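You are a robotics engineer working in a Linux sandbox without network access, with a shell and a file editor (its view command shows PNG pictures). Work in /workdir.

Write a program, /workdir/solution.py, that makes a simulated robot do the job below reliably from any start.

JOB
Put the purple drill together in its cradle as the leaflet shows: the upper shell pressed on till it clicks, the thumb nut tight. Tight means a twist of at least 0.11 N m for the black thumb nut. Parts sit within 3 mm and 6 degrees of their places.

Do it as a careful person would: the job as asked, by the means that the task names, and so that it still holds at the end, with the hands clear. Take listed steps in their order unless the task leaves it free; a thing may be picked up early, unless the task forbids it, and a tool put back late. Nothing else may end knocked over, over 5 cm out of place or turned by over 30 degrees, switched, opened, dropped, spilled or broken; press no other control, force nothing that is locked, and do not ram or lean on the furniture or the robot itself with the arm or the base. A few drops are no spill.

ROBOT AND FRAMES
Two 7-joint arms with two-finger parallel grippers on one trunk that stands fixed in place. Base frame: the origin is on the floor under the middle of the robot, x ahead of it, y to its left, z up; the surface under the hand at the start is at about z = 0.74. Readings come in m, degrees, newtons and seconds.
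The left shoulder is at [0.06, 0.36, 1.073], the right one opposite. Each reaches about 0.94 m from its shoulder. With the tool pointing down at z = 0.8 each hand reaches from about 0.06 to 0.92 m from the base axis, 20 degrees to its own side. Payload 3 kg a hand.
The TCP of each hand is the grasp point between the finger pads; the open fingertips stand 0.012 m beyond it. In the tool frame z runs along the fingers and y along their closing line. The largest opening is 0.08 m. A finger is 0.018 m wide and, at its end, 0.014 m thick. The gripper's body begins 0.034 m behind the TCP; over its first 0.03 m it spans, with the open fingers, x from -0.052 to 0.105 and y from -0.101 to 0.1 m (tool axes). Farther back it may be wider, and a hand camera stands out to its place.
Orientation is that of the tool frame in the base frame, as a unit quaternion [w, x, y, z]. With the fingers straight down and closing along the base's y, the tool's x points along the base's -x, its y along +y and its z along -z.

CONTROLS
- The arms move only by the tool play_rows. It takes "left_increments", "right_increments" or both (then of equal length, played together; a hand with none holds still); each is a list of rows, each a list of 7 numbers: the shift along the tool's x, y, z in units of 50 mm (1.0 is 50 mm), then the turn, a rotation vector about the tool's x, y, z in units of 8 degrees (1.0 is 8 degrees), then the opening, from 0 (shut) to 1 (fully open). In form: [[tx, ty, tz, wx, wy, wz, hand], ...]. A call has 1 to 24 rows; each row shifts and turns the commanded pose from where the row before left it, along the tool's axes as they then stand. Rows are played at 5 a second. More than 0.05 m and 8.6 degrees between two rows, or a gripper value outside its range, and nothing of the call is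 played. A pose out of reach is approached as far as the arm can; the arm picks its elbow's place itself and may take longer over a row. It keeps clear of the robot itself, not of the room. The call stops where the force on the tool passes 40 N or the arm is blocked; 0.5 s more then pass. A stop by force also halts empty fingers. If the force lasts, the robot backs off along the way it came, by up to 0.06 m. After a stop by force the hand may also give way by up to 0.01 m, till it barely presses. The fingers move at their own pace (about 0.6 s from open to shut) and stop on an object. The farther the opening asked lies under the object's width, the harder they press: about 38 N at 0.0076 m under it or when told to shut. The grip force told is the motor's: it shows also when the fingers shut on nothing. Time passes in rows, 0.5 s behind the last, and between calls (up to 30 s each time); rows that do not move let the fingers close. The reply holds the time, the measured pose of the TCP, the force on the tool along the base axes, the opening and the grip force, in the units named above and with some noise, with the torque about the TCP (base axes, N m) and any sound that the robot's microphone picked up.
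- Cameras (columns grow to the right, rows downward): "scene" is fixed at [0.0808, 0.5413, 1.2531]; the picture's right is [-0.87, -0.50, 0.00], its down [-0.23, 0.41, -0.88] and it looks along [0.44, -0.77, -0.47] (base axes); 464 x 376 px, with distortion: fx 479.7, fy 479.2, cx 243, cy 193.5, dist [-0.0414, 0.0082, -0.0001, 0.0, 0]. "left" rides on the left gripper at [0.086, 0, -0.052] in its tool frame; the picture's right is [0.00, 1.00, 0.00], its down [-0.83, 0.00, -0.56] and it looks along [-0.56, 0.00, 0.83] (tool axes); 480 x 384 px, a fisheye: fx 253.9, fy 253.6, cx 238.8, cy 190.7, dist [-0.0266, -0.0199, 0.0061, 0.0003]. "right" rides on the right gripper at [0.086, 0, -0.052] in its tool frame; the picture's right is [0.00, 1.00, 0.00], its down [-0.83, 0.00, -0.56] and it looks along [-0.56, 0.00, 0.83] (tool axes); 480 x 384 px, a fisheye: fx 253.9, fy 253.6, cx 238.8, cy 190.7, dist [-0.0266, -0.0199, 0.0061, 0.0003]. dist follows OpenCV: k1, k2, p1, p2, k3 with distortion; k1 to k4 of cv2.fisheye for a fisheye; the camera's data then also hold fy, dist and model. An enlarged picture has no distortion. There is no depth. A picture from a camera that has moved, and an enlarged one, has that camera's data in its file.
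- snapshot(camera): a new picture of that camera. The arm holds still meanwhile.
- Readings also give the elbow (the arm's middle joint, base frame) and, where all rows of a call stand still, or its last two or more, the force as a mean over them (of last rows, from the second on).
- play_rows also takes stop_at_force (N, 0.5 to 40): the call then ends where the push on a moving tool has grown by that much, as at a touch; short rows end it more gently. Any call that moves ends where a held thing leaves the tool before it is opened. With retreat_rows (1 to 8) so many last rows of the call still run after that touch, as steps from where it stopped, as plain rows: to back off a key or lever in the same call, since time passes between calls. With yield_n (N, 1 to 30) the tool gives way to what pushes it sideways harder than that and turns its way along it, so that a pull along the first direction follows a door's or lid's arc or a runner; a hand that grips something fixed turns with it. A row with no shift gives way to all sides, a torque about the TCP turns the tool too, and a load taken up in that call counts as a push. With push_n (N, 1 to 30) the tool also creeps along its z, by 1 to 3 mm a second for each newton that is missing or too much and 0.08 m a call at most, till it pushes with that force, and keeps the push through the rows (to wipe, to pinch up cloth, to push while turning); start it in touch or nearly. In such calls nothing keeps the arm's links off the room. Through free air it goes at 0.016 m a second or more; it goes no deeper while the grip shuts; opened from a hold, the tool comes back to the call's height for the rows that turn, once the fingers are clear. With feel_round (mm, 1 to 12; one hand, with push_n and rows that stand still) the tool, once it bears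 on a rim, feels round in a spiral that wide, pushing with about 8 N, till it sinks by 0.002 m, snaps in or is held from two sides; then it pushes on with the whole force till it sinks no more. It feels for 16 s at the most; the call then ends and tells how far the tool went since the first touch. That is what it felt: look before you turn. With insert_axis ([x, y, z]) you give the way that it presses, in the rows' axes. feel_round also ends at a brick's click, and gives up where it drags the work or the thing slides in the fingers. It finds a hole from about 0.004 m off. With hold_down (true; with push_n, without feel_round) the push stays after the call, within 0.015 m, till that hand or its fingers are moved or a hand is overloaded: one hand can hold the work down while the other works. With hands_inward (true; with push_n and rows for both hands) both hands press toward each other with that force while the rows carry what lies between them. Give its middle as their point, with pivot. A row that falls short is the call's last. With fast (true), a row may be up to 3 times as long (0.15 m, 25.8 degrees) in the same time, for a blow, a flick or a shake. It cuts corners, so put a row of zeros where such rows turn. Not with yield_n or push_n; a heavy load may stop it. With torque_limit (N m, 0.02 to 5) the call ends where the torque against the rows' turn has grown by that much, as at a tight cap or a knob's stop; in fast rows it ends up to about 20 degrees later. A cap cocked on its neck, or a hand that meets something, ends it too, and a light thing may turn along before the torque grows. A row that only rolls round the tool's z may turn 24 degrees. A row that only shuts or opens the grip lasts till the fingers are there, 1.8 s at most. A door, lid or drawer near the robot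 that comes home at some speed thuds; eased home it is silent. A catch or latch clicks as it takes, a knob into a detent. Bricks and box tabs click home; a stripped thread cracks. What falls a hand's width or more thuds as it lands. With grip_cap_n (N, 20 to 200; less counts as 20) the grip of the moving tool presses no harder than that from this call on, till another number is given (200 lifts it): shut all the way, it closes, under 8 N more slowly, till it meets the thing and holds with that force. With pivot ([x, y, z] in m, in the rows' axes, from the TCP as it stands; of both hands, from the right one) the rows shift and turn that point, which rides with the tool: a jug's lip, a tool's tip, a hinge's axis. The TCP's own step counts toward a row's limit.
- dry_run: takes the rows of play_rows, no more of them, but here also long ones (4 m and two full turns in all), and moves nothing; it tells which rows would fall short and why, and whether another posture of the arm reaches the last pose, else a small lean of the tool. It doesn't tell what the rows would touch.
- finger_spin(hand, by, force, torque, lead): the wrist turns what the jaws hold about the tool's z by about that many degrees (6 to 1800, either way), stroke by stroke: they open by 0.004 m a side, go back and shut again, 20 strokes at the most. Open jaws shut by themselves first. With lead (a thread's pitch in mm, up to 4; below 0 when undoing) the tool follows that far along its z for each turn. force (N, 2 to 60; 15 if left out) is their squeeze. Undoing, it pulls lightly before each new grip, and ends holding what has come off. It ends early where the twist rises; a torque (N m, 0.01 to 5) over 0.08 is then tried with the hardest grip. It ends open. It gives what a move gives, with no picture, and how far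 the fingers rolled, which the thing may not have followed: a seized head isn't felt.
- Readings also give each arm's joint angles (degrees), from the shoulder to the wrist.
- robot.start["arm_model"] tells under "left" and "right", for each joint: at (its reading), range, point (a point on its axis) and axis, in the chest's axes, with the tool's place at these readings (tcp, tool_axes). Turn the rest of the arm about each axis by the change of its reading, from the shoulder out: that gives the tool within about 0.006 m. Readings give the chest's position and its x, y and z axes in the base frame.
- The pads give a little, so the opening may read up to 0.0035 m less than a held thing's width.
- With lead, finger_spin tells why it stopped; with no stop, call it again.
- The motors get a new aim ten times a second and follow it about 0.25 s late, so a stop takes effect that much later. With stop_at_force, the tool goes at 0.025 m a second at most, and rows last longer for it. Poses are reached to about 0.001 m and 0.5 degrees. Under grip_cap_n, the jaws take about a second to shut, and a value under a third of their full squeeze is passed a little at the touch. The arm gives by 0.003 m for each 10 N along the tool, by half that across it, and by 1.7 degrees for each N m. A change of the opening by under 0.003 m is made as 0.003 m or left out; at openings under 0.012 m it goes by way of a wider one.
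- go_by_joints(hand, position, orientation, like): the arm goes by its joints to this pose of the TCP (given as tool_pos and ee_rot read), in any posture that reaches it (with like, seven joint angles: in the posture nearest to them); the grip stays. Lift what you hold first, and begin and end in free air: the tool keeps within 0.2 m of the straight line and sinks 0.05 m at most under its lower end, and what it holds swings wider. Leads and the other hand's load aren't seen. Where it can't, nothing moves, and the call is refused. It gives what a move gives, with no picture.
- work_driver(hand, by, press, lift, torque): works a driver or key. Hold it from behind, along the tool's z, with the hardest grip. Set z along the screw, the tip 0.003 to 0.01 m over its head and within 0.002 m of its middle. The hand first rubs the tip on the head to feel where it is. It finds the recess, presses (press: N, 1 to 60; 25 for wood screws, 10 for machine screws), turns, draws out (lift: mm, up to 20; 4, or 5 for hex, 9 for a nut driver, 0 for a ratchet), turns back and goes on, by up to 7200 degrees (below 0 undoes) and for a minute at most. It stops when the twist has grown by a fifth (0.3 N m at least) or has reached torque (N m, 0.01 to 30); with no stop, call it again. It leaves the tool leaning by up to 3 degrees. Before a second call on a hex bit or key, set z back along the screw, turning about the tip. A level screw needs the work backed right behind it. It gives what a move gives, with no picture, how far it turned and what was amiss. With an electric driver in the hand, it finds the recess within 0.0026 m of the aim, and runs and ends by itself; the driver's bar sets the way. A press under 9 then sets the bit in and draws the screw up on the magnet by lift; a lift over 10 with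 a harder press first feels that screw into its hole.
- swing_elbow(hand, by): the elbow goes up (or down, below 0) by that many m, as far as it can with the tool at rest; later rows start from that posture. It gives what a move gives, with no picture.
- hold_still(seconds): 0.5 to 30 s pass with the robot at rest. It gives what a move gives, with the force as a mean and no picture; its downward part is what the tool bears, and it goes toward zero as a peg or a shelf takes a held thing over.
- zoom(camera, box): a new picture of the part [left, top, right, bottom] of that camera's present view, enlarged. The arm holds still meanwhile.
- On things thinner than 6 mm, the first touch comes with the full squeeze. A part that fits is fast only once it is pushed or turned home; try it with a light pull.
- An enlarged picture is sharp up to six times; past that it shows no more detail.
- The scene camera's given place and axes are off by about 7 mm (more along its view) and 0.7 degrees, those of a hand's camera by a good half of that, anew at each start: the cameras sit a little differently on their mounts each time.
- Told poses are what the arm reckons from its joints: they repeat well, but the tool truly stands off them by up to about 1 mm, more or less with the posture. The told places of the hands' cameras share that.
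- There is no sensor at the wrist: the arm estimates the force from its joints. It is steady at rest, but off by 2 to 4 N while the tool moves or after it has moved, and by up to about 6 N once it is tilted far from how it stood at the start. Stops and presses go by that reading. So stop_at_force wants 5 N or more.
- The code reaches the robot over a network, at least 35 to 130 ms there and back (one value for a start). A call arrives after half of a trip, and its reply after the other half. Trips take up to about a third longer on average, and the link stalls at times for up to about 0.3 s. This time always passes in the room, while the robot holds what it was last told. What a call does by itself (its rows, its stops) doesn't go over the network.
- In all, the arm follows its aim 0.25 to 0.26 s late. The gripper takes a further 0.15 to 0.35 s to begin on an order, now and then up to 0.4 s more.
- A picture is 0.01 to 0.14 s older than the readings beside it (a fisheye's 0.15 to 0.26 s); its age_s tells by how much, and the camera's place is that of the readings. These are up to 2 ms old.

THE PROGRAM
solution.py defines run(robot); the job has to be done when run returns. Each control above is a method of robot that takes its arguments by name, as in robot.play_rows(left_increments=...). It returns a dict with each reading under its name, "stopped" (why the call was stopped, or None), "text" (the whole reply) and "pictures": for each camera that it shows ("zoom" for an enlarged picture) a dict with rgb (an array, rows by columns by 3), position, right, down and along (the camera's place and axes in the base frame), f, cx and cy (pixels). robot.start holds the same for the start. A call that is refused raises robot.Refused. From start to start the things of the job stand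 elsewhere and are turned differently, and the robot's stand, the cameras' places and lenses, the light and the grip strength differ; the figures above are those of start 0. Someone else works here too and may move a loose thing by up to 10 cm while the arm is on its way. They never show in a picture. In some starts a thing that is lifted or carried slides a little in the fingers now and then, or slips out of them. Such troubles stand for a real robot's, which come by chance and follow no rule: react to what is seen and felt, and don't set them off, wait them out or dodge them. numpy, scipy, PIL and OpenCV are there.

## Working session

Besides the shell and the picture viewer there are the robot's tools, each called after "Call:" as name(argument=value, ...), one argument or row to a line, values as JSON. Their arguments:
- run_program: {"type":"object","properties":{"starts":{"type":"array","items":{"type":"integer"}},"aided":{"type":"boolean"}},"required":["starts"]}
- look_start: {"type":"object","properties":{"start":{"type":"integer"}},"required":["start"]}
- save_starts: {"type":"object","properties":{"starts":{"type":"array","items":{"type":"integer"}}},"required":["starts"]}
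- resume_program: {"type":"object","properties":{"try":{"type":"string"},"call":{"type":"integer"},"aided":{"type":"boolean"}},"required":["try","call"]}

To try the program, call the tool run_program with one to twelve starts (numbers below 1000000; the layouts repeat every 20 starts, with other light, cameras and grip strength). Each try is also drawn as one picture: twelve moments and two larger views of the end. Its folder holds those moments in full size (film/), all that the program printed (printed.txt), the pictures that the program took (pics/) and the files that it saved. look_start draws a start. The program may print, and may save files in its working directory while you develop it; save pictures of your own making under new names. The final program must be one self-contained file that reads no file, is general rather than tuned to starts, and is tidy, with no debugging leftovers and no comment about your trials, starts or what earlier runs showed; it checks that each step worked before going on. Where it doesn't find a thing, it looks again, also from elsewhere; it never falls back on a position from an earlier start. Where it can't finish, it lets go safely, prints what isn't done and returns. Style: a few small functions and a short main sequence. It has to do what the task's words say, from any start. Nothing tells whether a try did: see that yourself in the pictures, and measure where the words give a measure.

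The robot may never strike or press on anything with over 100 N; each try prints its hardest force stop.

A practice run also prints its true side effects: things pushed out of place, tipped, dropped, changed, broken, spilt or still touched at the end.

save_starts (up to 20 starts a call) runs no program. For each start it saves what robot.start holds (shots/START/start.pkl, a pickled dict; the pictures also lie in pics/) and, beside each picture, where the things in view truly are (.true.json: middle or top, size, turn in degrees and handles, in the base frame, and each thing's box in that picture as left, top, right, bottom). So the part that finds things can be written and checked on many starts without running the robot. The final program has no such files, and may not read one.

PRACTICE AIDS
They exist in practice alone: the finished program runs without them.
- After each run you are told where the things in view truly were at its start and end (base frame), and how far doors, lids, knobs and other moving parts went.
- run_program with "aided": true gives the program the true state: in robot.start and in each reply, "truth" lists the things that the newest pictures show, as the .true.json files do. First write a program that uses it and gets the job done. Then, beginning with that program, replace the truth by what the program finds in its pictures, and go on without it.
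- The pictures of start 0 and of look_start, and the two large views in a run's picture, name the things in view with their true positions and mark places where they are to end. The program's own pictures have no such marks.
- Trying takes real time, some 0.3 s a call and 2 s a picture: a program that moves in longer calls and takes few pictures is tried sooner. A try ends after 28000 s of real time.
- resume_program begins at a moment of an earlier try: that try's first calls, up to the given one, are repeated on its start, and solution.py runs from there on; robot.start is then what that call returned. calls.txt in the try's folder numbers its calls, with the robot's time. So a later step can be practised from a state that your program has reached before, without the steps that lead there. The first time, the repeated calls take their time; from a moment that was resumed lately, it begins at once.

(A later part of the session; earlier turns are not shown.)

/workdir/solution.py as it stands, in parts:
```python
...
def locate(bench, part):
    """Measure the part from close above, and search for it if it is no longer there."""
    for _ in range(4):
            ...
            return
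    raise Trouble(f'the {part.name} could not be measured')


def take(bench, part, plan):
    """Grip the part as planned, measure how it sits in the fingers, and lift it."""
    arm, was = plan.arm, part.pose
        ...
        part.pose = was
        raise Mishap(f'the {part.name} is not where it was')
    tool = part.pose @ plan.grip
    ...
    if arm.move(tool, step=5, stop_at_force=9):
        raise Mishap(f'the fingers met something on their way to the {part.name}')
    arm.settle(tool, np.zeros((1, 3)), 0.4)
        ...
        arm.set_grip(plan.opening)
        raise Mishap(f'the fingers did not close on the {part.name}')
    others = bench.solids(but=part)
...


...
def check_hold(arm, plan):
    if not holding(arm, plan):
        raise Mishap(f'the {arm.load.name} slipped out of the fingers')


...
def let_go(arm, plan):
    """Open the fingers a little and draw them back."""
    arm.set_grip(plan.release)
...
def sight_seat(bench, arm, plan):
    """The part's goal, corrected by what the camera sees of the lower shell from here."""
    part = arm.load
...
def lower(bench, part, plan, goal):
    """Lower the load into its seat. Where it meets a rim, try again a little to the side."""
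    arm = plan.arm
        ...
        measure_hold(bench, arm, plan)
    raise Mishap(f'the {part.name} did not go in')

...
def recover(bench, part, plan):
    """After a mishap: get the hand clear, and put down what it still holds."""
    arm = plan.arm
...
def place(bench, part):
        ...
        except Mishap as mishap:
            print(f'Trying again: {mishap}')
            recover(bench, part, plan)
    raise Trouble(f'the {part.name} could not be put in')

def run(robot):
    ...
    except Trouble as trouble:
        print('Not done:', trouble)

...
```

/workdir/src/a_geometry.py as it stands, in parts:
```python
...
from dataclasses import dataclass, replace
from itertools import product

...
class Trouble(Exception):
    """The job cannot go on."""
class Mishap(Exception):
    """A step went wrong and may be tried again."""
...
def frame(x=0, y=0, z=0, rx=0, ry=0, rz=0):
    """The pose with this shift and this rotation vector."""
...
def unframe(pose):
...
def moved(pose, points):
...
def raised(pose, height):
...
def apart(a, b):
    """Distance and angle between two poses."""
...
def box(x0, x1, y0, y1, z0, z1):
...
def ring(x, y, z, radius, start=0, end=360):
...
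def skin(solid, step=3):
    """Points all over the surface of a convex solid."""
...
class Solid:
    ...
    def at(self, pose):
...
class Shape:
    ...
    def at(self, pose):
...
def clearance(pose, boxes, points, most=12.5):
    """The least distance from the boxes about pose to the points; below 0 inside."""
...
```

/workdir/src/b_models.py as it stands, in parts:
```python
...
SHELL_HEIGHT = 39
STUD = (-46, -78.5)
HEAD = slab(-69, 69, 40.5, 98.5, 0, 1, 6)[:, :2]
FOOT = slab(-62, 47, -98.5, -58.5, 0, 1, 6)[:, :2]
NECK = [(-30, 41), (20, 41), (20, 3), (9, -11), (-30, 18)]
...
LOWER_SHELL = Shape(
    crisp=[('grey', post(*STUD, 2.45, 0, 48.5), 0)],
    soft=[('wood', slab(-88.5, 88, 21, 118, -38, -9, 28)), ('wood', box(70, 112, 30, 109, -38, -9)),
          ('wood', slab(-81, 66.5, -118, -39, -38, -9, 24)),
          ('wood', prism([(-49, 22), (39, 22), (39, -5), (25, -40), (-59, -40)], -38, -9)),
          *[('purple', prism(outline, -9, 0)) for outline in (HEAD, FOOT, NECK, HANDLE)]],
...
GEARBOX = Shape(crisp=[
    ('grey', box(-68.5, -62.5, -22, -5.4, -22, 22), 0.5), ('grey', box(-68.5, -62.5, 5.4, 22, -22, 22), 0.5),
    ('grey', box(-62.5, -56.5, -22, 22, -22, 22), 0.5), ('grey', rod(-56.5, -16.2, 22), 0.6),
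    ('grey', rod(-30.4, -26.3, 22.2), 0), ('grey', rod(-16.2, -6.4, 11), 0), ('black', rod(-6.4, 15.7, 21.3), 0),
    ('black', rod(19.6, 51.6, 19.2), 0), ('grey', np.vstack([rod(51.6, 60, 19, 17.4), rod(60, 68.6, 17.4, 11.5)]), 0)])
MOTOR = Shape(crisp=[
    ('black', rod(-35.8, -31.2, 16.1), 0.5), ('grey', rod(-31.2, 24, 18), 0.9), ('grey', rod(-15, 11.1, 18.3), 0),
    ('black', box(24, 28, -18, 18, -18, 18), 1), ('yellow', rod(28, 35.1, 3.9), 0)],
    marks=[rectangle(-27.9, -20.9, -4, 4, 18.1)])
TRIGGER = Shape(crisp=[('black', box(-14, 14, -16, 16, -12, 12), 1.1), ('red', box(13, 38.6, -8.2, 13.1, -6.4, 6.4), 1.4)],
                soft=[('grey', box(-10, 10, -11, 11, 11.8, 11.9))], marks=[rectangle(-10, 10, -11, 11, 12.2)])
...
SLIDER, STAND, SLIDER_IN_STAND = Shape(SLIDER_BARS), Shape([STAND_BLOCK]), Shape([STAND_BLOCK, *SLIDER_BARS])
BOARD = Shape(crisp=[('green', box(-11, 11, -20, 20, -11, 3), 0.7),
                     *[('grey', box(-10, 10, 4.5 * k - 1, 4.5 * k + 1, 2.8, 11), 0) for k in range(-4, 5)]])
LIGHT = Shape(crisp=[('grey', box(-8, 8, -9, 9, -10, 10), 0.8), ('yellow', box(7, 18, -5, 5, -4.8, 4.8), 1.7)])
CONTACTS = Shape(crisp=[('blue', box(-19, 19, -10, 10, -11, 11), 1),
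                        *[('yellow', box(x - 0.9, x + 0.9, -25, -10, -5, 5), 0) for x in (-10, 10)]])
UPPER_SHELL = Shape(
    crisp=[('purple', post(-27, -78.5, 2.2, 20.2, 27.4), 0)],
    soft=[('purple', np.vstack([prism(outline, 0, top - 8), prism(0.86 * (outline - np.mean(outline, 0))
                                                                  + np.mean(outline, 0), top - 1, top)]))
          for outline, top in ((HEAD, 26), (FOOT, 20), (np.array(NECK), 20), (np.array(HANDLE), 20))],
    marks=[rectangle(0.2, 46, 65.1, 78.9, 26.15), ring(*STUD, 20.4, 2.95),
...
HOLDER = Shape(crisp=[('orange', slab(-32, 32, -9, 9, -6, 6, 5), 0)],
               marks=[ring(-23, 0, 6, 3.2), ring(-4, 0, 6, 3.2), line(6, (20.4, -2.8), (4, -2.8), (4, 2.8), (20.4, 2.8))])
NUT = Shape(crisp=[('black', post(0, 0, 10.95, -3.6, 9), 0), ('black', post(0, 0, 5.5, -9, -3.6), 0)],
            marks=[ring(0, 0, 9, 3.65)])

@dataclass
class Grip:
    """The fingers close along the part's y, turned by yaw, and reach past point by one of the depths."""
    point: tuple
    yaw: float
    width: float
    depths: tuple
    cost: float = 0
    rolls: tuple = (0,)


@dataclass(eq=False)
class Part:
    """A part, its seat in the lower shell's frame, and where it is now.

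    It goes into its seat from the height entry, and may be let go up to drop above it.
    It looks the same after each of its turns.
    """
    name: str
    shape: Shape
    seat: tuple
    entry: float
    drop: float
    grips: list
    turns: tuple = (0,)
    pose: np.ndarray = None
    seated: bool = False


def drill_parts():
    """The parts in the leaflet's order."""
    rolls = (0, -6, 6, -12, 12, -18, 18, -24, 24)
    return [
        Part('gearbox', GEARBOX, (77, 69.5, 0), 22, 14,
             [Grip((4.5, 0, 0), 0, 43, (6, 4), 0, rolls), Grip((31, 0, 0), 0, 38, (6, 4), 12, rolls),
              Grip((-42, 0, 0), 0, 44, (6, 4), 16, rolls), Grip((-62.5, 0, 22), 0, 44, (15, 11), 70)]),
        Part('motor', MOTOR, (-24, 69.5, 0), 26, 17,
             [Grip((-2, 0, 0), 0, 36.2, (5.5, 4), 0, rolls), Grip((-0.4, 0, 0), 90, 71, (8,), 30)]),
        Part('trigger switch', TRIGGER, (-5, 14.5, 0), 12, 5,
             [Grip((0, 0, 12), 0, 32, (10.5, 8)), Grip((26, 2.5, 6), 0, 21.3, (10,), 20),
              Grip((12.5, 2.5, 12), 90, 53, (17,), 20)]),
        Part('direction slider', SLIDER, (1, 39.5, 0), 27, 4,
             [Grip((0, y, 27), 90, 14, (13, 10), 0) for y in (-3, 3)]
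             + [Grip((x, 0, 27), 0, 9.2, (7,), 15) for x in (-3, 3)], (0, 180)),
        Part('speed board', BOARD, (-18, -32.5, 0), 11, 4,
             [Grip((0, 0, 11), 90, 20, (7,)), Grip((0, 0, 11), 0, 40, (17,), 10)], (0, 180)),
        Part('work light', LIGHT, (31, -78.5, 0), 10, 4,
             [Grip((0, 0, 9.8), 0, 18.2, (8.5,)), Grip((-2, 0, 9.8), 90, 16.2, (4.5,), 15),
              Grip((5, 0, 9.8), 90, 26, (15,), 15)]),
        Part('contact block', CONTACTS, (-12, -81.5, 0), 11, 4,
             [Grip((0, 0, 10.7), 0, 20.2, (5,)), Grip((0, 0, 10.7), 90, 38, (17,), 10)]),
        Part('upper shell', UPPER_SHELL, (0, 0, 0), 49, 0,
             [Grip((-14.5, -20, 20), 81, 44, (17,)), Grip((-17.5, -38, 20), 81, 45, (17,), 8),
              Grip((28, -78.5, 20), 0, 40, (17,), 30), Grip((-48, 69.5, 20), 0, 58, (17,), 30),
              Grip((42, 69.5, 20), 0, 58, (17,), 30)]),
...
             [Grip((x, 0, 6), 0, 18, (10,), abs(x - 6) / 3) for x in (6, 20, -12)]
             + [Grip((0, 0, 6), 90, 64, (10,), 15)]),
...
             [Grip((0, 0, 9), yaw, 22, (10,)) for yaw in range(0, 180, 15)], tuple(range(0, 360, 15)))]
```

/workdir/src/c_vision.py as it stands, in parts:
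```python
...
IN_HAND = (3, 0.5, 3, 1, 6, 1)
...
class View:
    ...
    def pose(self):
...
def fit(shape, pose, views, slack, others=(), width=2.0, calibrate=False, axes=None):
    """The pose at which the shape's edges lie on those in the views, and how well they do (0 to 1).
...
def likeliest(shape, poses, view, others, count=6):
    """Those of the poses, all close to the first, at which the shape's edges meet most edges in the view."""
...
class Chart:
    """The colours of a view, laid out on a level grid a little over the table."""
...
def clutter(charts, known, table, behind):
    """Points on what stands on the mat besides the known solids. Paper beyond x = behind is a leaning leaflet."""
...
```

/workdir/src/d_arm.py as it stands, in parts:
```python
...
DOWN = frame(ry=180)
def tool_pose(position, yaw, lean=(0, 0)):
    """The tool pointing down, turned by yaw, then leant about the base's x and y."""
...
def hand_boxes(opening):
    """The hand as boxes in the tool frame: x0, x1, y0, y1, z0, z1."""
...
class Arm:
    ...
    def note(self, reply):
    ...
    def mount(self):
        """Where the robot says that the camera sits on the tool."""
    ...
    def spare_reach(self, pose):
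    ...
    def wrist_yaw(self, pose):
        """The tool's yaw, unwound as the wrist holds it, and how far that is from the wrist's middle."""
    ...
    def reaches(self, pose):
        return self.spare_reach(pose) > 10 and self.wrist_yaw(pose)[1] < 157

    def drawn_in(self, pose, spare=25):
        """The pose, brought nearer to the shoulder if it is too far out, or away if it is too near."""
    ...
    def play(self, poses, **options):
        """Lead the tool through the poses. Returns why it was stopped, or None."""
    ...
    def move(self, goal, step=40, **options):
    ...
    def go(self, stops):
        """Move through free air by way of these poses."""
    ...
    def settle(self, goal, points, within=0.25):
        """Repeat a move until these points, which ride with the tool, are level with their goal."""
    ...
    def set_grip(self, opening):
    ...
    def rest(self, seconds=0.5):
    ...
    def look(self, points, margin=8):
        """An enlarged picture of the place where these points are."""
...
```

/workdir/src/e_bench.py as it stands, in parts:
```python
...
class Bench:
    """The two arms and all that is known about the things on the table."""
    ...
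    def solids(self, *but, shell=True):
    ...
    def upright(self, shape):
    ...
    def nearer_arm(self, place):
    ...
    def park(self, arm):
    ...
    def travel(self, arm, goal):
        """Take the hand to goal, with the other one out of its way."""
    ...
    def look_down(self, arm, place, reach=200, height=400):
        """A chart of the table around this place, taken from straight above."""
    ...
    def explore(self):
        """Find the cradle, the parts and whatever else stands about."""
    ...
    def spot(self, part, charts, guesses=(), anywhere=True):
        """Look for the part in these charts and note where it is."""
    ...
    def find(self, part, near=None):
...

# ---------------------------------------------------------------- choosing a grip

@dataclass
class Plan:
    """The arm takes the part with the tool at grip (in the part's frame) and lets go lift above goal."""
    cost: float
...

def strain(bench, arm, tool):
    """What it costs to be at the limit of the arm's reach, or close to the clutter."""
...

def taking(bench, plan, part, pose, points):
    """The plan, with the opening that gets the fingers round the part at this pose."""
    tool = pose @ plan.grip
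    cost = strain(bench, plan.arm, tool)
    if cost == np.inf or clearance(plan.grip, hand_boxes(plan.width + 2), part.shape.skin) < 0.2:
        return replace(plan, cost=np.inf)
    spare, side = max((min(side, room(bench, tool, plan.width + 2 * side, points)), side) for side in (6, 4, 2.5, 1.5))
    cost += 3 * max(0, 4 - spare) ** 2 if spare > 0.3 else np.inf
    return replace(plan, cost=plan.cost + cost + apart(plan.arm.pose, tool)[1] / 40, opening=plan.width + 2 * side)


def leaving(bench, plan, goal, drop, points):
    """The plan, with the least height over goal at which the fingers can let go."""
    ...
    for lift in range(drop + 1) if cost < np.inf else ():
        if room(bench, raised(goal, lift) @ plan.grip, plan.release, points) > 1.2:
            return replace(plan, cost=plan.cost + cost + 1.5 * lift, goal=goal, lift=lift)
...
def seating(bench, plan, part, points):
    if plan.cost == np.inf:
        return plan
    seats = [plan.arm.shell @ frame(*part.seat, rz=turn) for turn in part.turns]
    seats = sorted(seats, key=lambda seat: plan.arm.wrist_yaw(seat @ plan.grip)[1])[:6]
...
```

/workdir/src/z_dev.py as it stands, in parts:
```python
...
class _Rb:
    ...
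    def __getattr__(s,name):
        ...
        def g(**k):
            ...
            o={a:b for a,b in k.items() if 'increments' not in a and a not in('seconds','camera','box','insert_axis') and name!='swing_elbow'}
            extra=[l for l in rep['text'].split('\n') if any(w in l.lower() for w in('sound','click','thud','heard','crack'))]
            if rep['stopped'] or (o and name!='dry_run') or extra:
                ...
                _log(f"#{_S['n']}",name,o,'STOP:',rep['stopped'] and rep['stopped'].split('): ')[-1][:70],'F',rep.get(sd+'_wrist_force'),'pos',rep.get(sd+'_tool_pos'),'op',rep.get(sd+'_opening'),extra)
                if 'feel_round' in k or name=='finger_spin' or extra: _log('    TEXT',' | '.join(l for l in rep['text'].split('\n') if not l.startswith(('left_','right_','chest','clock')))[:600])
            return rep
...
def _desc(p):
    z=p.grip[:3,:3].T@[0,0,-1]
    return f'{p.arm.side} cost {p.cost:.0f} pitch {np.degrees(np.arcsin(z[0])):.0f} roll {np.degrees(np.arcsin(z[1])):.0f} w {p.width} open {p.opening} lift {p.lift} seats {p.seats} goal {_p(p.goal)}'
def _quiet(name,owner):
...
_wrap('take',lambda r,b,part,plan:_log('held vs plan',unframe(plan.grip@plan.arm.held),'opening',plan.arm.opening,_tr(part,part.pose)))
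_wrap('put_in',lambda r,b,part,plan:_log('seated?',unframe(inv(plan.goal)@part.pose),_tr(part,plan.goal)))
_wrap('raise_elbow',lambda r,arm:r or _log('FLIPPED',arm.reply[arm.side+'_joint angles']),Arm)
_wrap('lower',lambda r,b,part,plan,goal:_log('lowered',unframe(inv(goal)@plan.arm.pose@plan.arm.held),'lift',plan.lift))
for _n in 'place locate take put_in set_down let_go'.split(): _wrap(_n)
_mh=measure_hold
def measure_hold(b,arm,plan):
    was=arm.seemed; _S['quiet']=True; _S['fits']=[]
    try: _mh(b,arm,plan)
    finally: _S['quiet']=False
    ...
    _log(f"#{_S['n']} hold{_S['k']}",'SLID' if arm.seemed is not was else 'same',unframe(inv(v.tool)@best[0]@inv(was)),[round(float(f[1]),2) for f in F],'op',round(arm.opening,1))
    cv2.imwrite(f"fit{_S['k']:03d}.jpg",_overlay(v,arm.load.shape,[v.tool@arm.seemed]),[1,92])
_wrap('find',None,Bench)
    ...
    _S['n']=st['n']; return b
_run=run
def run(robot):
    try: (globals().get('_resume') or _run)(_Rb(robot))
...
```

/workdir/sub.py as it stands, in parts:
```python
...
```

View /workdir/tmp/a.png

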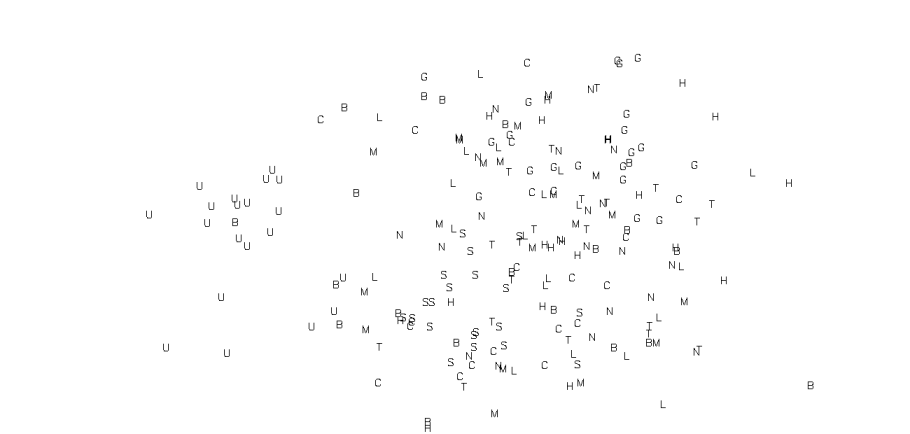

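```bash
cd /workdir && python - <<'EOF'
from sub import *
between('b',"@dataclass\nclass Grip","@dataclass(eq=False)",'''@dataclass
class Grip:
    """The fingers close along the part's y, turned by yaw, and reach past point by one of the depths.

    If need be they may stand to the side by up to slide. On a round grip they may roll about point.
    """
    point: tuple
    yaw: float
    width: float
    depths: tuple
    cost: float = 0
    slide: float = 0
    round: bool = False


''')
between('b',"def drill_parts",None,'''def drill_parts():
    """The parts in the leaflet's order."""
    return [
        Part('gearbox', GEARBOX, (77, 69.5, 0), 22, 14,
             [Grip((4.5, 0, 0), 0, 43, (6, 4), 0, round=True), Grip((31, 0, 0), 0, 38, (6, 4), 12, round=True),
              Grip((-42, 0, 0), 0, 44, (6, 4), 16, round=True)]),
        Part('motor', MOTOR, (-24, 69.5, 0), 26, 17,
             [Grip((-2, 0, 0), 0, 36.2, (5.5, 4), 0, 14, round=True), Grip((-0.4, 0, 10), 90, 71, (18,), 30)]),
        Part('trigger switch', TRIGGER, (-5, 14.5, 0), 12, 5,
             [Grip((0, 0, 12), 0, 32, (10.5, 8), 0, 12), Grip((26, 2.5, 6), 0, 21.3, (10,), 20),
              Grip((12.5, 2.5, 12), 90, 53, (17,), 20, 8)]),
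        Part('direction slider', SLIDER, (1, 39.5, 0), 27, 4,
             [Grip((0, y, 27), 90, 14, (13, 10), 0) for y in (-3, 3)]
             + [Grip((x, 0, 27), 0, 9.2, (7,), 15) for x in (-3, 3)], (0, 180)),
        Part('speed board', BOARD, (-18, -32.5, 0), 11, 4,
             [Grip((0, 0, 11), 90, 20, (7,), 0, 16), Grip((0, 0, 11), 0, 40, (17, 14), 10, 12)], (0, 180)),
        Part('work light', LIGHT, (31, -78.5, 0), 10, 4,
             [Grip((0, 0, 9.8), 0, 18.2, (8.5,), 0, 11), Grip((5, 0, 9.8), 90, 26, (15, 12), 15, 9)]),
        Part('contact block', CONTACTS, (-12, -81.5, 0), 11, 4,
             [Grip((0, 0, 10.7), 0, 20.2, (5,), 0, 18), Grip((0, 0, 10.7), 90, 38, (17, 12), 10, 12)]),
        Part('upper shell', UPPER_SHELL, (0, 0, 0), 49, 0,
             [Grip((-14.5, -20, 20), 81, 44, (17,)), Grip((-17.5, -38, 20), 81, 45, (17,), 8),
              Grip((28, -78.5, 20), 0, 40, (17,), 30), Grip((-48, 69.5, 20), 0, 58, (17,), 30),
              Grip((42, 69.5, 20), 0, 58, (17,), 30)]),
        Part('bit holder', HOLDER, (-23, -78.5, 27.1), 28, 3,
             [Grip((x, 0, 6), 0, 18, (10, 7), abs(x - 6) / 3, 8) for x in (6, 20, -12)]
             + [Grip((0, 0, 6), 90, 64, (10,), 15, 6)]),
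        Part('thumb nut', NUT, (*STUD, 42.8), 15.5, 7,
             [Grip((0, 0, 9), yaw, 22, (10,), 0, 4) for yaw in range(0, 180, 15)], tuple(range(0, 360, 15)))]
''')
between('e',"@dataclass\nclass Plan","def strain",'''@dataclass
class Plan:
    """The arm takes the part with the tool at grip (in the part's frame) and lets go lift above goal.

    Only a grip that is square to the part's faces is good enough for seating it.
    """
    cost: float
    arm: Arm
    grip: np.ndarray
    width: float
    square: bool
    opening: float = None
    goal: np.ndarray = None
    lift: float = 0
    seats: bool = True


@cache
def holds(bench, part):
    """Every way in which an arm could hold the part, the plainest first."""
    found = []
    for grip in part.grips:
        slides = np.unique(grip.slide * np.linspace(-1, 1, 5))
        for flip, pitch, roll, depth, slide in product((0, 180), range(-30, 31, 6), range(-24, 25, 6), grip.depths, slides):
            skew = 0 if grip.round else np.radians(abs(roll))
            if depth - grip.width / 2 * np.tan(skew) < 3:
                continue
            pivot = 0 if grip.round else depth / 2
            tool = (frame(*grip.point, rz=grip.yaw + flip) @ DOWN @ frame(x=slide, ry=pitch)
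                    @ frame(z=pivot, rx=roll) @ frame(z=depth - pivot - 12))
            cost = (grip.cost + 0.7 * abs(pitch) + 1.2 * abs(roll) + 60 * skew + 2 * abs(slide)
                    + min(6, 3 * (grip.depths[0] - depth)))
            width = grip.width * np.cos(skew) + depth * np.sin(skew)
            found += [Plan(cost + 3 * (arm.sign + 1), arm, tool, width, skew == 0) for arm in bench.arms]
    return sorted(found, key=lambda plan: plan.cost)


''')
between('e',"def taking","def leaving",'''def taking(bench, plan, part, pose, points):
    """The plan, with the opening that gets the fingers round the part at this pose."""
    tool = pose @ plan.grip
    if (not plan.arm.reaches(tool) or room(bench, tool, plan.width + 3, points) < 0.3
            or clearance(plan.grip, hand_boxes(plan.width + 2), part.shape.skin, 1) < 0.2):
        return replace(plan, cost=np.inf)
    spare, side = max((min(side, room(bench, tool, plan.width + 2 * side, points)), side) for side in (6, 4, 2.5, 1.5))
    cost = strain(bench, plan.arm, tool) + 3 * max(0, 4 - spare) ** 2 + apart(plan.arm.pose, tool)[1] / 40
    return replace(plan, cost=plan.cost + cost, opening=plan.width + 2 * side)


''')
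sub('e',"plan.grip, plan.release, points)","plan.grip, plan.width + RELEASE, points)")
sub('e',"""    if plan.cost == np.inf:
        return plan
    seats""","""    if plan.cost == np.inf or not plan.square:
        return replace(plan, cost=np.inf)
    seats""")
sub('e',"# ---------------------------------------------------------------- choosing a grip\n","# ---------------------------------------------------------------- choosing a grip\n\nRELEASE = 6\n\n")
sub('a',"from itertools import product","from functools import cache\nfrom itertools import product")
sub('d',"self.spare_reach(pose) > 10","self.spare_reach(pose) > 8")
EOF
cat > t12.py <<'EOF'
from t9 import *
P=np.load('tmp/P.npy')
def layout(n):
    rg=np.random.default_rng(n); b=bench_of(n%20)
    occ=[(KDTree(np.vstack([moved(b.shell,skin(x.corners)) for x in LOWER_SHELL.solids[:4]])[:,:2]),1.5),(KDTree(b.clutter[:,:2]),18)]
    for k in (7,0,3,1,2,4,5,6,8,9):
        p=b.parts[k]; sh=SLIDER_IN_STAND if k==3 else p.shape
        pool=P[P[:,1]==k] if k in(7,3) else P[(P[:,1]!=7)&(P[:,1]!=3)]
        while True:
            xy=pool[rg.integers(len(pool)),2:4]+rg.uniform(-40,40,2); pose=frame(*xy,rz=rg.uniform(-180,180))@b.upright(sh); q=moved(pose,sh.skin)[:,:2]
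            if np.hypot(xy[0]-60,abs(xy[1])-360)<850 and xy[0]>365 and all(T.query(q)[0].min()>g for T,g in occ): break
        p.pose=pose; occ.append((KDTree(q),20))
    b.stand=b.parts[3].pose
    return b
if __name__=='__main__':
    for n in range(int(sys.argv[1]),int(sys.argv[2])): simulate(layout(n),f'{n:3d}')
EOF
export OMP_NUM_THREADS=1; (timeout 560 python t6.py 1 10 12 13 0 2 3 4 5 6 > tmp/o1 2>&1 &  timeout 560 python t6.py 15 16 18 19 7 8 9 11 14 17 > tmp/o2 2>&1; wait); cat tmp/o1 tmp/o2
```

```text
 1|lig R2 >> ||||||blo R84 p18 >> ||| 22s
10|hol R6 >> |mot R49 p-6 >> ||||lig R27 p-6 l1|blo R36||| 36s
12|gea R18 p24 >> gea R37 r12 l7|mot R4 >> mot L74 p18 r-11 l15|swi R29 p12 l3|sli R28 p24 l3||work light NONE|||| 74s
13|blo R34 p6 s2.5 >> |mot L77 p6 r12 l13||||lig R1 >> |||| 24s
 0||mot R77 l6 s2.5|swi R29 p-12 >> ||||blo R10 >> ||| 26s
 2|||||||||| 7s
 3|gea R43 p24 r5 l5|mot R4 >> mot L74 p18 r-11 l15|swi R26 p12 l3|sli R28 p24 l3|||||| 56s
 4|gea R11 r6 >> |mot R13 r-6 >> |||||||| 27s
 5|gea R30 r12 l5|mot R34 p12 l7|||||||| 15s
 6||mot R37 l6|||||||| 10s
15||mot R1 >> |||boa R32||blo R45 p-12 r-6 >> ||| 29s
16|hol R24 >> nut R10 >> gea R61 p18 r-17 l12||||boa R93 p-24 >> ||||| 37s
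18|boa L39 p6 >> lig L115 p-18 s1.5 >> gea R1 >> |mot L31 r-6 l11|||||||| 18s
19|gearbox NONE|mot R54 r12 l13||||lig R31 p6 >> |||hol R27 p-6| 33s
 7||mot R35 p6 >> ||||lig R30 p18 >> |||| 27s
 8|||||||||| 7s
 9|||||||blo R1 >> ||| 9s
11|||||boa R83 p-18 >> ||blo L14 p6 >> |||nut R41 p-12 70s
14||mot R16 p6 r-6 >> mot R32 p12 l9|swi R1 >> ||||||| 22s
17|||||boa R33 p6 >> ||blo R10 >> ||| 15s
```

```bash
cd /workdir && export OMP_NUM_THREADS=1; (timeout 570 python t12.py 100 125 > tmp/o1 2>&1 &  timeout 570 python t12.py 125 150 > tmp/o2 2>&1; wait); cat tmp/o1 tmp/o2
```

```text
100||mot L42 p6 r-6 l11||||lig R46 p-12 l2|blo R16 >> |she R34|| 21s
101||mot R35 p12 l9|||||blo R1 >> ||| 9s
102||||||lig R0 >> |||| 6s
103|gea R37 r12 l7|mot R22 r12 >> mot L74 p18 r-11 l15|swi R29 p12 l3|sli R28 p-24 l3|||||| 38s
104||mot L25 l7|||||||| 8s
105||mot R9 p6 >> |swi R27 p-6||boa R33 p6|lig L67 p18 l3|||hol R64 p-30| 53s
106|||swi R2 >> ||boa L64||blo R27||| 32s
107||mot R23 r-12 >> ||||lig R53 p-12 l2|||| 44s
108||mot L28 p-6 l8|||||||| 8s
109|gea R27 p18 l1||||boa R32||||| 9s
110|||||||||| 6s
111|||||||||hol R26| 16s
112|gea R38 r12 l7|mot R2 >> mot L74 p18 r-11 l15|swi R30 p12 l3|sli R31 p18 l4|||||| 70s
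113||||||lig L31 p12 >> |||| 18s
114||mot R74 p6 l7||||lig L23 >> |blo R54||| 33s
115|||||||blo R29 p30||| 10s
116|||||||||| 8s
117|||||||blo R41 p-6 >> ||| 16s
118|gea R1 >> |||||lig R35 p24 l3|||| 10s
119||mot L94 r-6 l11|swi R1 >> |||||she R36 p6|| 30s
120||mot R36 l7|swi R79 p12 r12 s2.5 >> ||||||| 54s
121||mot R34 p12 l9|||boa R34||||| 9s
122|||||||||| 6s
125|nut L52 p6 r6 >> |mot R33 p12 l9|||||||| 24s
126|||||boa R50 p6|lig R2 >> |||| 8s
127|||||||blo R10 p12 >> |she L36|| 11s
128||mot R36 p6 >> |||||blo R12 >> ||| 26s
129|||||||||| 5s
130|||||||||| 5s
131||mot R54 p12 r-6 l10|swi R1 >> ||||||hol R45 p-24| 32s
132|gea R41 r12 l7|mot L119 p6 r-18 l17|swi R33 p6 r6 >> swi R26 p12 l3|sli R29 p-24 l3|||||| 34s
133||mot R1 >> |||||||| 12s
134||mot R34 r6 l11||||||she L51|hol R50| 46s
135|||||||||| 7s
136||||||lig R49 p6 l1|||| 14s
137||||||lig R2 >> |||| 11s
138|||||||blo R1 >> ||hol R42 p6| 12s
139||mot L44 r-6 l11|||||||| 20s
140|hol R0 >> gearbox NONE||||||blo R2 >> ||| 24s
141||mot R35 p12 l9|||||||| 11s
142|||||||||| 8s
143|gea R41 p6 r12 l7|mot L76 p18 r-11 l15|swi R34 p12 l3|sli R28 p-24 l3|boa R14 >> ||||| 44s
144|gea R37 p6 r18 >> |mot R6 >> ||||lig R30 p-18 >> |||| 47s
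145|hol R36 >> gea R1 >> |mot R31 p12 l9|||||||| 15s
146|gea R39 p18|mot R1 >> |||||||| 11s
147|||||boa R30||||| 8s
148||mot R32 p12 l9||||||she L44 p-6|hol R68 p12| 17s
149|lig R27 >> ||||||||| 9s
```

```bash
cd /workdir && cat > src/f_job.py <<'EOF'


# ---------------------------------------------------------------- taking a part

def locate(bench, part):
    """Measure the part from close above, and search for it if it is no longer there."""
    for _ in range(4):
        if part.pose is None:
            bench.find(part)
        was = part.pose
        view = bench.look_down(bench.nearer_arm(was[:3, 3]), was[:3, 3], part.shape.length / 2 + 35, 240)
        if not bench.spot(part, [Chart(view, bench.table)], [was, was @ frame(rz=180)]):
            bench.find(part, near=was[:3, 3])
        elif apart(was, part.pose)[0] < 15:
            return
    raise Trouble(f'the {part.name} could not be measured')


def take(bench, part, plan):
    """Grip the part as planned, measure how it sits in the fingers, and lift it."""
    arm, was = plan.arm, part.pose
    arm.grip = min(80, plan.opening)
    bench.travel(arm, was @ plan.grip @ frame(z=-45))
    seen = bench.spot(part, [Chart(arm.look(moved(was, part.shape.skin), 22), bench.table)], [was], anywhere=False)
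    if not seen or apart(was, part.pose)[0] > 5:
        part.pose = was
        raise Mishap(f'the {part.name} is not where it was')
    tool = part.pose @ plan.grip
    arm.settle(tool @ frame(z=-30), np.zeros((1, 3)), 0.4)
    if arm.move(tool, step=5, stop_at_force=9):
        raise Mishap(f'the fingers met something on their way to the {part.name}')
    arm.settle(tool, np.zeros((1, 3)), 0.4)
    arm.set_grip(0)
    view = arm.look(moved(part.pose, part.shape.skin))
    if not holding(arm, plan):
        arm.set_grip(plan.opening)
        raise Mishap(f'the fingers did not close on the {part.name}')
    others, tilt = bench.solids(part), 0.3 if plan.square else 5
    part.pose = fit(part.shape, view.tool @ inv(plan.grip), [view], (1.5, 1.5, 0.3, tilt, tilt, 2), others, 1.2)[0]
    arm.load, arm.held = part, inv(view.tool) @ part.pose
    arm.seemed = inv(view.tool) @ fit(part.shape, part.pose, [view], IN_HAND, others, 0.5, axes=view.tool)[0]
    arm.go([raised(arm.aim, 45)])
    check_hold(arm, plan)


def holding(arm, plan):
    return abs(arm.opening + 1 - plan.width) < (3 if plan.square else 5)


def check_hold(arm, plan):
    if not holding(arm, plan):
        raise Mishap(f'the {arm.load.name} slipped out of the fingers')


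def best_fit(shape, poses, view, slack, others, axes=None):
    """The best fit that starts from one of the poses; the first of them is the expected one."""
    fits = [fit(shape, start, [view], slack, others, 0.8, axes=axes) for start in likeliest(shape, poses, view, others)]
    return max(fits, key=lambda found: found[1] + 0.02 * (found is fits[0]))


def measure_hold(bench, arm, plan):
    """See whether the load has slid in the fingers, and allow for it. Returns whether it has."""
    part = arm.load
    view = arm.look(moved(arm.pose @ arm.held, part.shape.skin), 24)
    check_hold(arm, plan)
    slides = [frame()] + [frame(x, 0, z + 7, ry=ry) @ frame(z=-7)
                          for x, z, ry in product(range(-7, 8), range(-4, 9), range(-21, 22, 3))]
    poses = [view.tool @ slide @ arm.seemed for slide in slides]
    seems = inv(view.tool) @ best_fit(part.shape, poses, view, IN_HAND, bench.solids(part), view.tool)[0]
    distance, angle = apart(arm.seemed, seems)
    if distance < 0.8 and angle < 2:
        return False
    arm.held, arm.seemed = seems @ inv(arm.seemed) @ arm.held, seems
    return True


def let_go(arm, plan):
    """Open the fingers a little and draw them back."""
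    arm.set_grip(plan.width + RELEASE)
    arm.rest()
    arm.load = None
    arm.go([arm.aim @ frame(z=-20), raised(arm.aim @ frame(z=-20), 30)])


def set_down(bench, part, plan):
    arm = plan.arm
    bench.travel(arm, raised(plan.goal, 30) @ inv(arm.held))
    measure_hold(bench, arm, plan)
    arm.go([raised(plan.goal, 10) @ inv(arm.held)])
    arm.move(raised(plan.goal, 0.3) @ inv(arm.held), step=3, stop_at_force=8)
    part.pose = plan.goal
    let_go(arm, plan)


# ---------------------------------------------------------------- seating a part

def sight_seat(bench, arm, plan):
    """The part's goal, corrected by what the camera sees of the lower shell from here."""
    part = arm.load
    view = arm.look(ring(*plan.goal[:2, 3], arm.shell[2, 3], 55))
    others = [*bench.solids(part, shell=False), *part.shape.at(view.tool @ arm.held)]
    shell = fit(LOWER_SHELL, arm.shell, [view], (0.7, 0.7, 0.3, 0.05, 0.05, 0.2), others, 0.8)[0]
    return shell @ inv(arm.shell) @ plan.goal


def height_over(arm, goal):
    return (arm.pose @ arm.held)[2, 3] - goal[2, 3]


def allow_for_slide(bench, part, plan):
    """The plan, made good for the way in which the part now sits in the fingers."""
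    if measure_hold(bench, plan.arm, plan):
        plan = leaving(bench, replace(plan, grip=inv(plan.arm.held)), plan.goal, part.drop + 1, bench.points(part))
        if plan.cost == np.inf:
            raise Mishap(f'the {part.name} has slid too far in the fingers')
    return plan


def lower(bench, part, plan, goal):
    """Lower the load into its seat. Where it meets a rim, try again a little to the side."""
    arm = plan.arm
    for x, y in [(0, 0), (0, 0), *ring(0, 0, 0, 0.9)[:-1:10, :2], *ring(0, 0, 0, 1.7)[:-1:5, :2]]:
        there, lift = frame(x, y) @ goal, max(plan.lift, THREAD if part.shape is NUT else 0)
        arm.settle(raised(there, part.entry + 2) @ inv(arm.held), moved(arm.held, part.shape.corners), 0.3)
        arm.move(raised(there, lift) @ inv(arm.held), step=2, stop_at_force=11 if part.shape is NUT else 7)
        check_hold(arm, plan)
        if height_over(arm, goal) < lift + 3:
            return
        arm.go([raised(arm.aim, part.entry + 4 - height_over(arm, goal))])
        plan = allow_for_slide(bench, part, plan)
    raise Mishap(f'the {part.name} did not go in')


def inspect(bench, arm, part, seat):
    """How far the part lies off its seat: the shift along and the turn about the base's axes."""
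    view = arm.look(moved(seat, part.shape.skin), 16)
    poses = [raised(seat, z) @ frame(rx=rx, ry=ry)
             for z, rx, ry in product(range(14), *[(0, -5, 5, -10, 10, -15, 15)] * 2)]
    pose, merit = best_fit(part.shape, poses, view, (0.7, 0.7, 3, 3, 3, 1.5), bench.solids(part))
    return np.r_[pose[:3, 3] - seat[:3, 3], unframe(pose @ inv(seat))[3:]], merit


def put_in(bench, part, plan):
    arm = plan.arm
    bench.travel(arm, raised(plan.goal, part.entry + 12) @ inv(arm.held))
    plan = allow_for_slide(bench, part, plan)
    goal = sight_seat(bench, arm, plan)
    lower(bench, part, plan, goal)
    part.pose = plan.goal
    let_go(arm, plan)
    inspect(bench, arm, part, goal)
    part.seated = True


def recover(bench, part, plan):
    """After a mishap: get the hand clear, and put down what it still holds."""
    arm = plan.arm
    arm.rest()
    if arm.load:
        part.pose = frame(*(arm.pose @ arm.held)[:2, 3], rz=unframe(arm.pose @ arm.held)[5]) @ bench.upright(part.shape)
        if not holding(arm, plan):
            arm.load = None
    arm.move(raised(arm.aim, max(0, bench.table + 130 - arm.aim[2, 3])))
    if arm.load:
        set_down(bench, part, setting_aside(bench, replace(plan, grip=inv(arm.held)), part))


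def place(bench, part):
    """Get the part into its seat, setting it or others aside first where that is needed."""
    for _ in range(12):
        aside = in_the_way(bench)
        mover = aside or part
        locate(bench, mover)
        plan = choose(bench, mover, seat=aside is None)
        try:
            take(bench, mover, plan)
            if plan.seats:
                return put_in(bench, mover, plan)
            set_down(bench, mover, plan)
        except Mishap as mishap:
            print(f'Trying again: {mishap}')
            recover(bench, mover, plan)
    raise Trouble(f'the {part.name} could not be put in')


# ---------------------------------------------------------------- closing the drill

def upright_tool(bench, position, opening):
    """The arm and the upright tool pose that best suit this place in the lower shell's frame."""
    points = bench.points()
    choices = [(arm, tool_pose(moved(arm.shell, np.array(position)), yaw)) for arm in bench.arms for yaw in range(0, 360, 15)]
    return min(choices, key=lambda choice: strain(bench, *choice) + 0.05 * choice[0].wrist_yaw(choice[1])[1]
               + 2 * choice[0].sign - min(5, room(bench, raised(choice[1], 20), opening, points)))


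def press_shut(bench):
    """Press on the upper shell with the shut fingers till it clicks."""
    for (x, y), force in product(((-5, 15), (-18, -30), (-10, 62)), (30, 36)):
        arm, tool = upright_tool(bench, (x, y, 34 if y < 40 else 40), 0)
        arm.grip = 0
        bench.travel(arm, raised(tool, 15))
        arm.move(raised(tool, -3), step=2, stop_at_force=7)
        arm.play([arm.aim] * 14, push_n=30)
        clicked = 'snap' in arm.reply['text']
        arm.aim = arm.pose
        arm.go([raised(tool, 20)])
        if clicked:
            return
    raise Trouble('the upper shell did not click')


def tighten(bench, nut):
    """Spin the nut down its stud and tighten it."""
    arm, tool = upright_tool(bench, np.add(nut.seat, (0, 0, 11)), 34)
    seat = arm.shell @ frame(*nut.seat)
    arm.grip = 34
    bench.travel(arm, raised(tool, 30))
    tight = False
    for torque in [0.18] * 6 + [0.14] * 3:
        height = inspect(bench, arm, nut, seat)[0][2]
        if tight and height < 1.5:
            return arm.go([raised(arm.aim, 40)])
        arm.settle(raised(tool, max(0, height - 1)), np.zeros((1, 3)), 0.3)
        arm.note(bench.robot.finger_spin(hand=arm.side, by=900, force=15, torque=torque, lead=0.8))
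        arm.aim, tight = arm.pose, 'torque asked' in (arm.reply['stopped'] or '')
    raise Trouble('the thumb nut did not get tight')


def run(robot):
    bench = Bench(robot)
    *inner, shell, holder, nut = bench.parts
    try:
        bench.explore()
        for part in *inner, shell:
            place(bench, part)
        press_shut(bench)
        place(bench, holder)
        place(bench, nut)
        tighten(bench, nut)
    except Trouble as trouble:
        print('Not done:', trouble)
    for arm in bench.arms:
        bench.park(arm)
EOF
python - <<'EOF'
from sub import *
sub('b',"STUD = (-46, -78.5)\n","STUD = (-46, -78.5)\nTHREAD = 6\n")
between('z',"_wrap('put_in'","_wrap('raise_elbow'","""def _insp(b,arm,part,seat):
    _S['quiet']=True; _S['fits']=[]
    try: r=_in(b,arm,part,seat)
    finally: _S['quiet']=False
    F=_S['fits']; _S['k']+=1; v=_S['view']
    _log(f"#{_S['n']} inspect{_S['k']}",part.name,r[0],[round(float(f[1]),2) for f in F],_tr(part,seat))
    cv2.imwrite(f"fit{_S['k']:03d}.jpg",_overlay(v,part.shape,[max(F,key=lambda f:f[1])[0]]),[1,92]); return r
_in=inspect; inspect=_insp
""")
sub('z',"'place locate take put_in set_down let_go'","'place locate take put_in set_down let_go recover press_shut tighten'")
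sub('z',"try: _mh(b,arm,plan)","try: r=_mh(b,arm,plan)")
sub('z',"[v.tool@arm.seemed]),[1,92])","[v.tool@arm.seemed]),[1,92]); return r")
sub('z',"'sound','click','thud','heard','crack'","'heard',")
sub('z',"if 'feel_round' in k or name=='finger_spin' or extra:","if 'feel_round' in k or name=='finger_spin':")
sub('z',"w {p.width} open {p.opening}","w {p.width:.0f} open {p.opening:.0f}")
sub('z',"_run=run\n","""_place=place
def place(b,part):
    try: _place(b,part)
    except (Trouble,Mishap) as e:
        print('LOST',part.name,e); _log('LOST',part.name,e); part.seated=True
        for a in b.arms: a.load=None
_rec=recover
def recover(b,part,plan):
    had=plan.arm.load and not holding(plan.arm,plan)
    if had: _log('SLIP',part.name,'at',_p(plan.arm.pose@plan.arm.held))
    _rec(b,part,plan)
    if had: _collect(b,part,plan.arm)
def _collect(b,part,arm):
    arm.grip=80
    target=np.r_[part.pose[:2,3],b.table+15]
    v=b.look_down(arm,target,200,400); t=_S['truth'].get(_KEY[part.name][0]); _log('FELL',part.name,t)
    if t: target=1000*np.array(t['centre'])
    V=[v]
    for yaw,pitch in (180,22),(150,-10),(70,0),(-10,0):
        turn=tool_pose((0,0,0),-arm.sign*yaw)@frame(ry=pitch); back=moved(turn,np.array([0.42,0,-0.91]))*215
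        b.travel(arm,arm.drawn_in(frame(*target+back)@turn@frame(*-arm.mount[:3,3]),40))
        V.append(arm.look(box(-1,1,-1,1,0,0)*(part.shape.length/2+35)+target))
    t=_S['truth'].get(_KEY[part.name][0]); _log('FELL',part.name,t)
    _pk.dump(dict(part=part.name,truth=t,table=b.table,shell=b.shell,stand=b.stand,poses=[p.pose for p in b.parts],seated=[p.seated for p in b.parts],err=arm.camera_error,mount=arm.mount,side=arm.side,
        views=[{k:(np.uint8(x.round().clip(0,255)) if k=='image' else x) for k,x in vars(v).items() if k not in('arm','fingers')} for v in V]),open(f"drop{_S['n']:04d}.pkl",'wb'))
_run=run
""")
EOF
./mk
```

```text
(no output)
```

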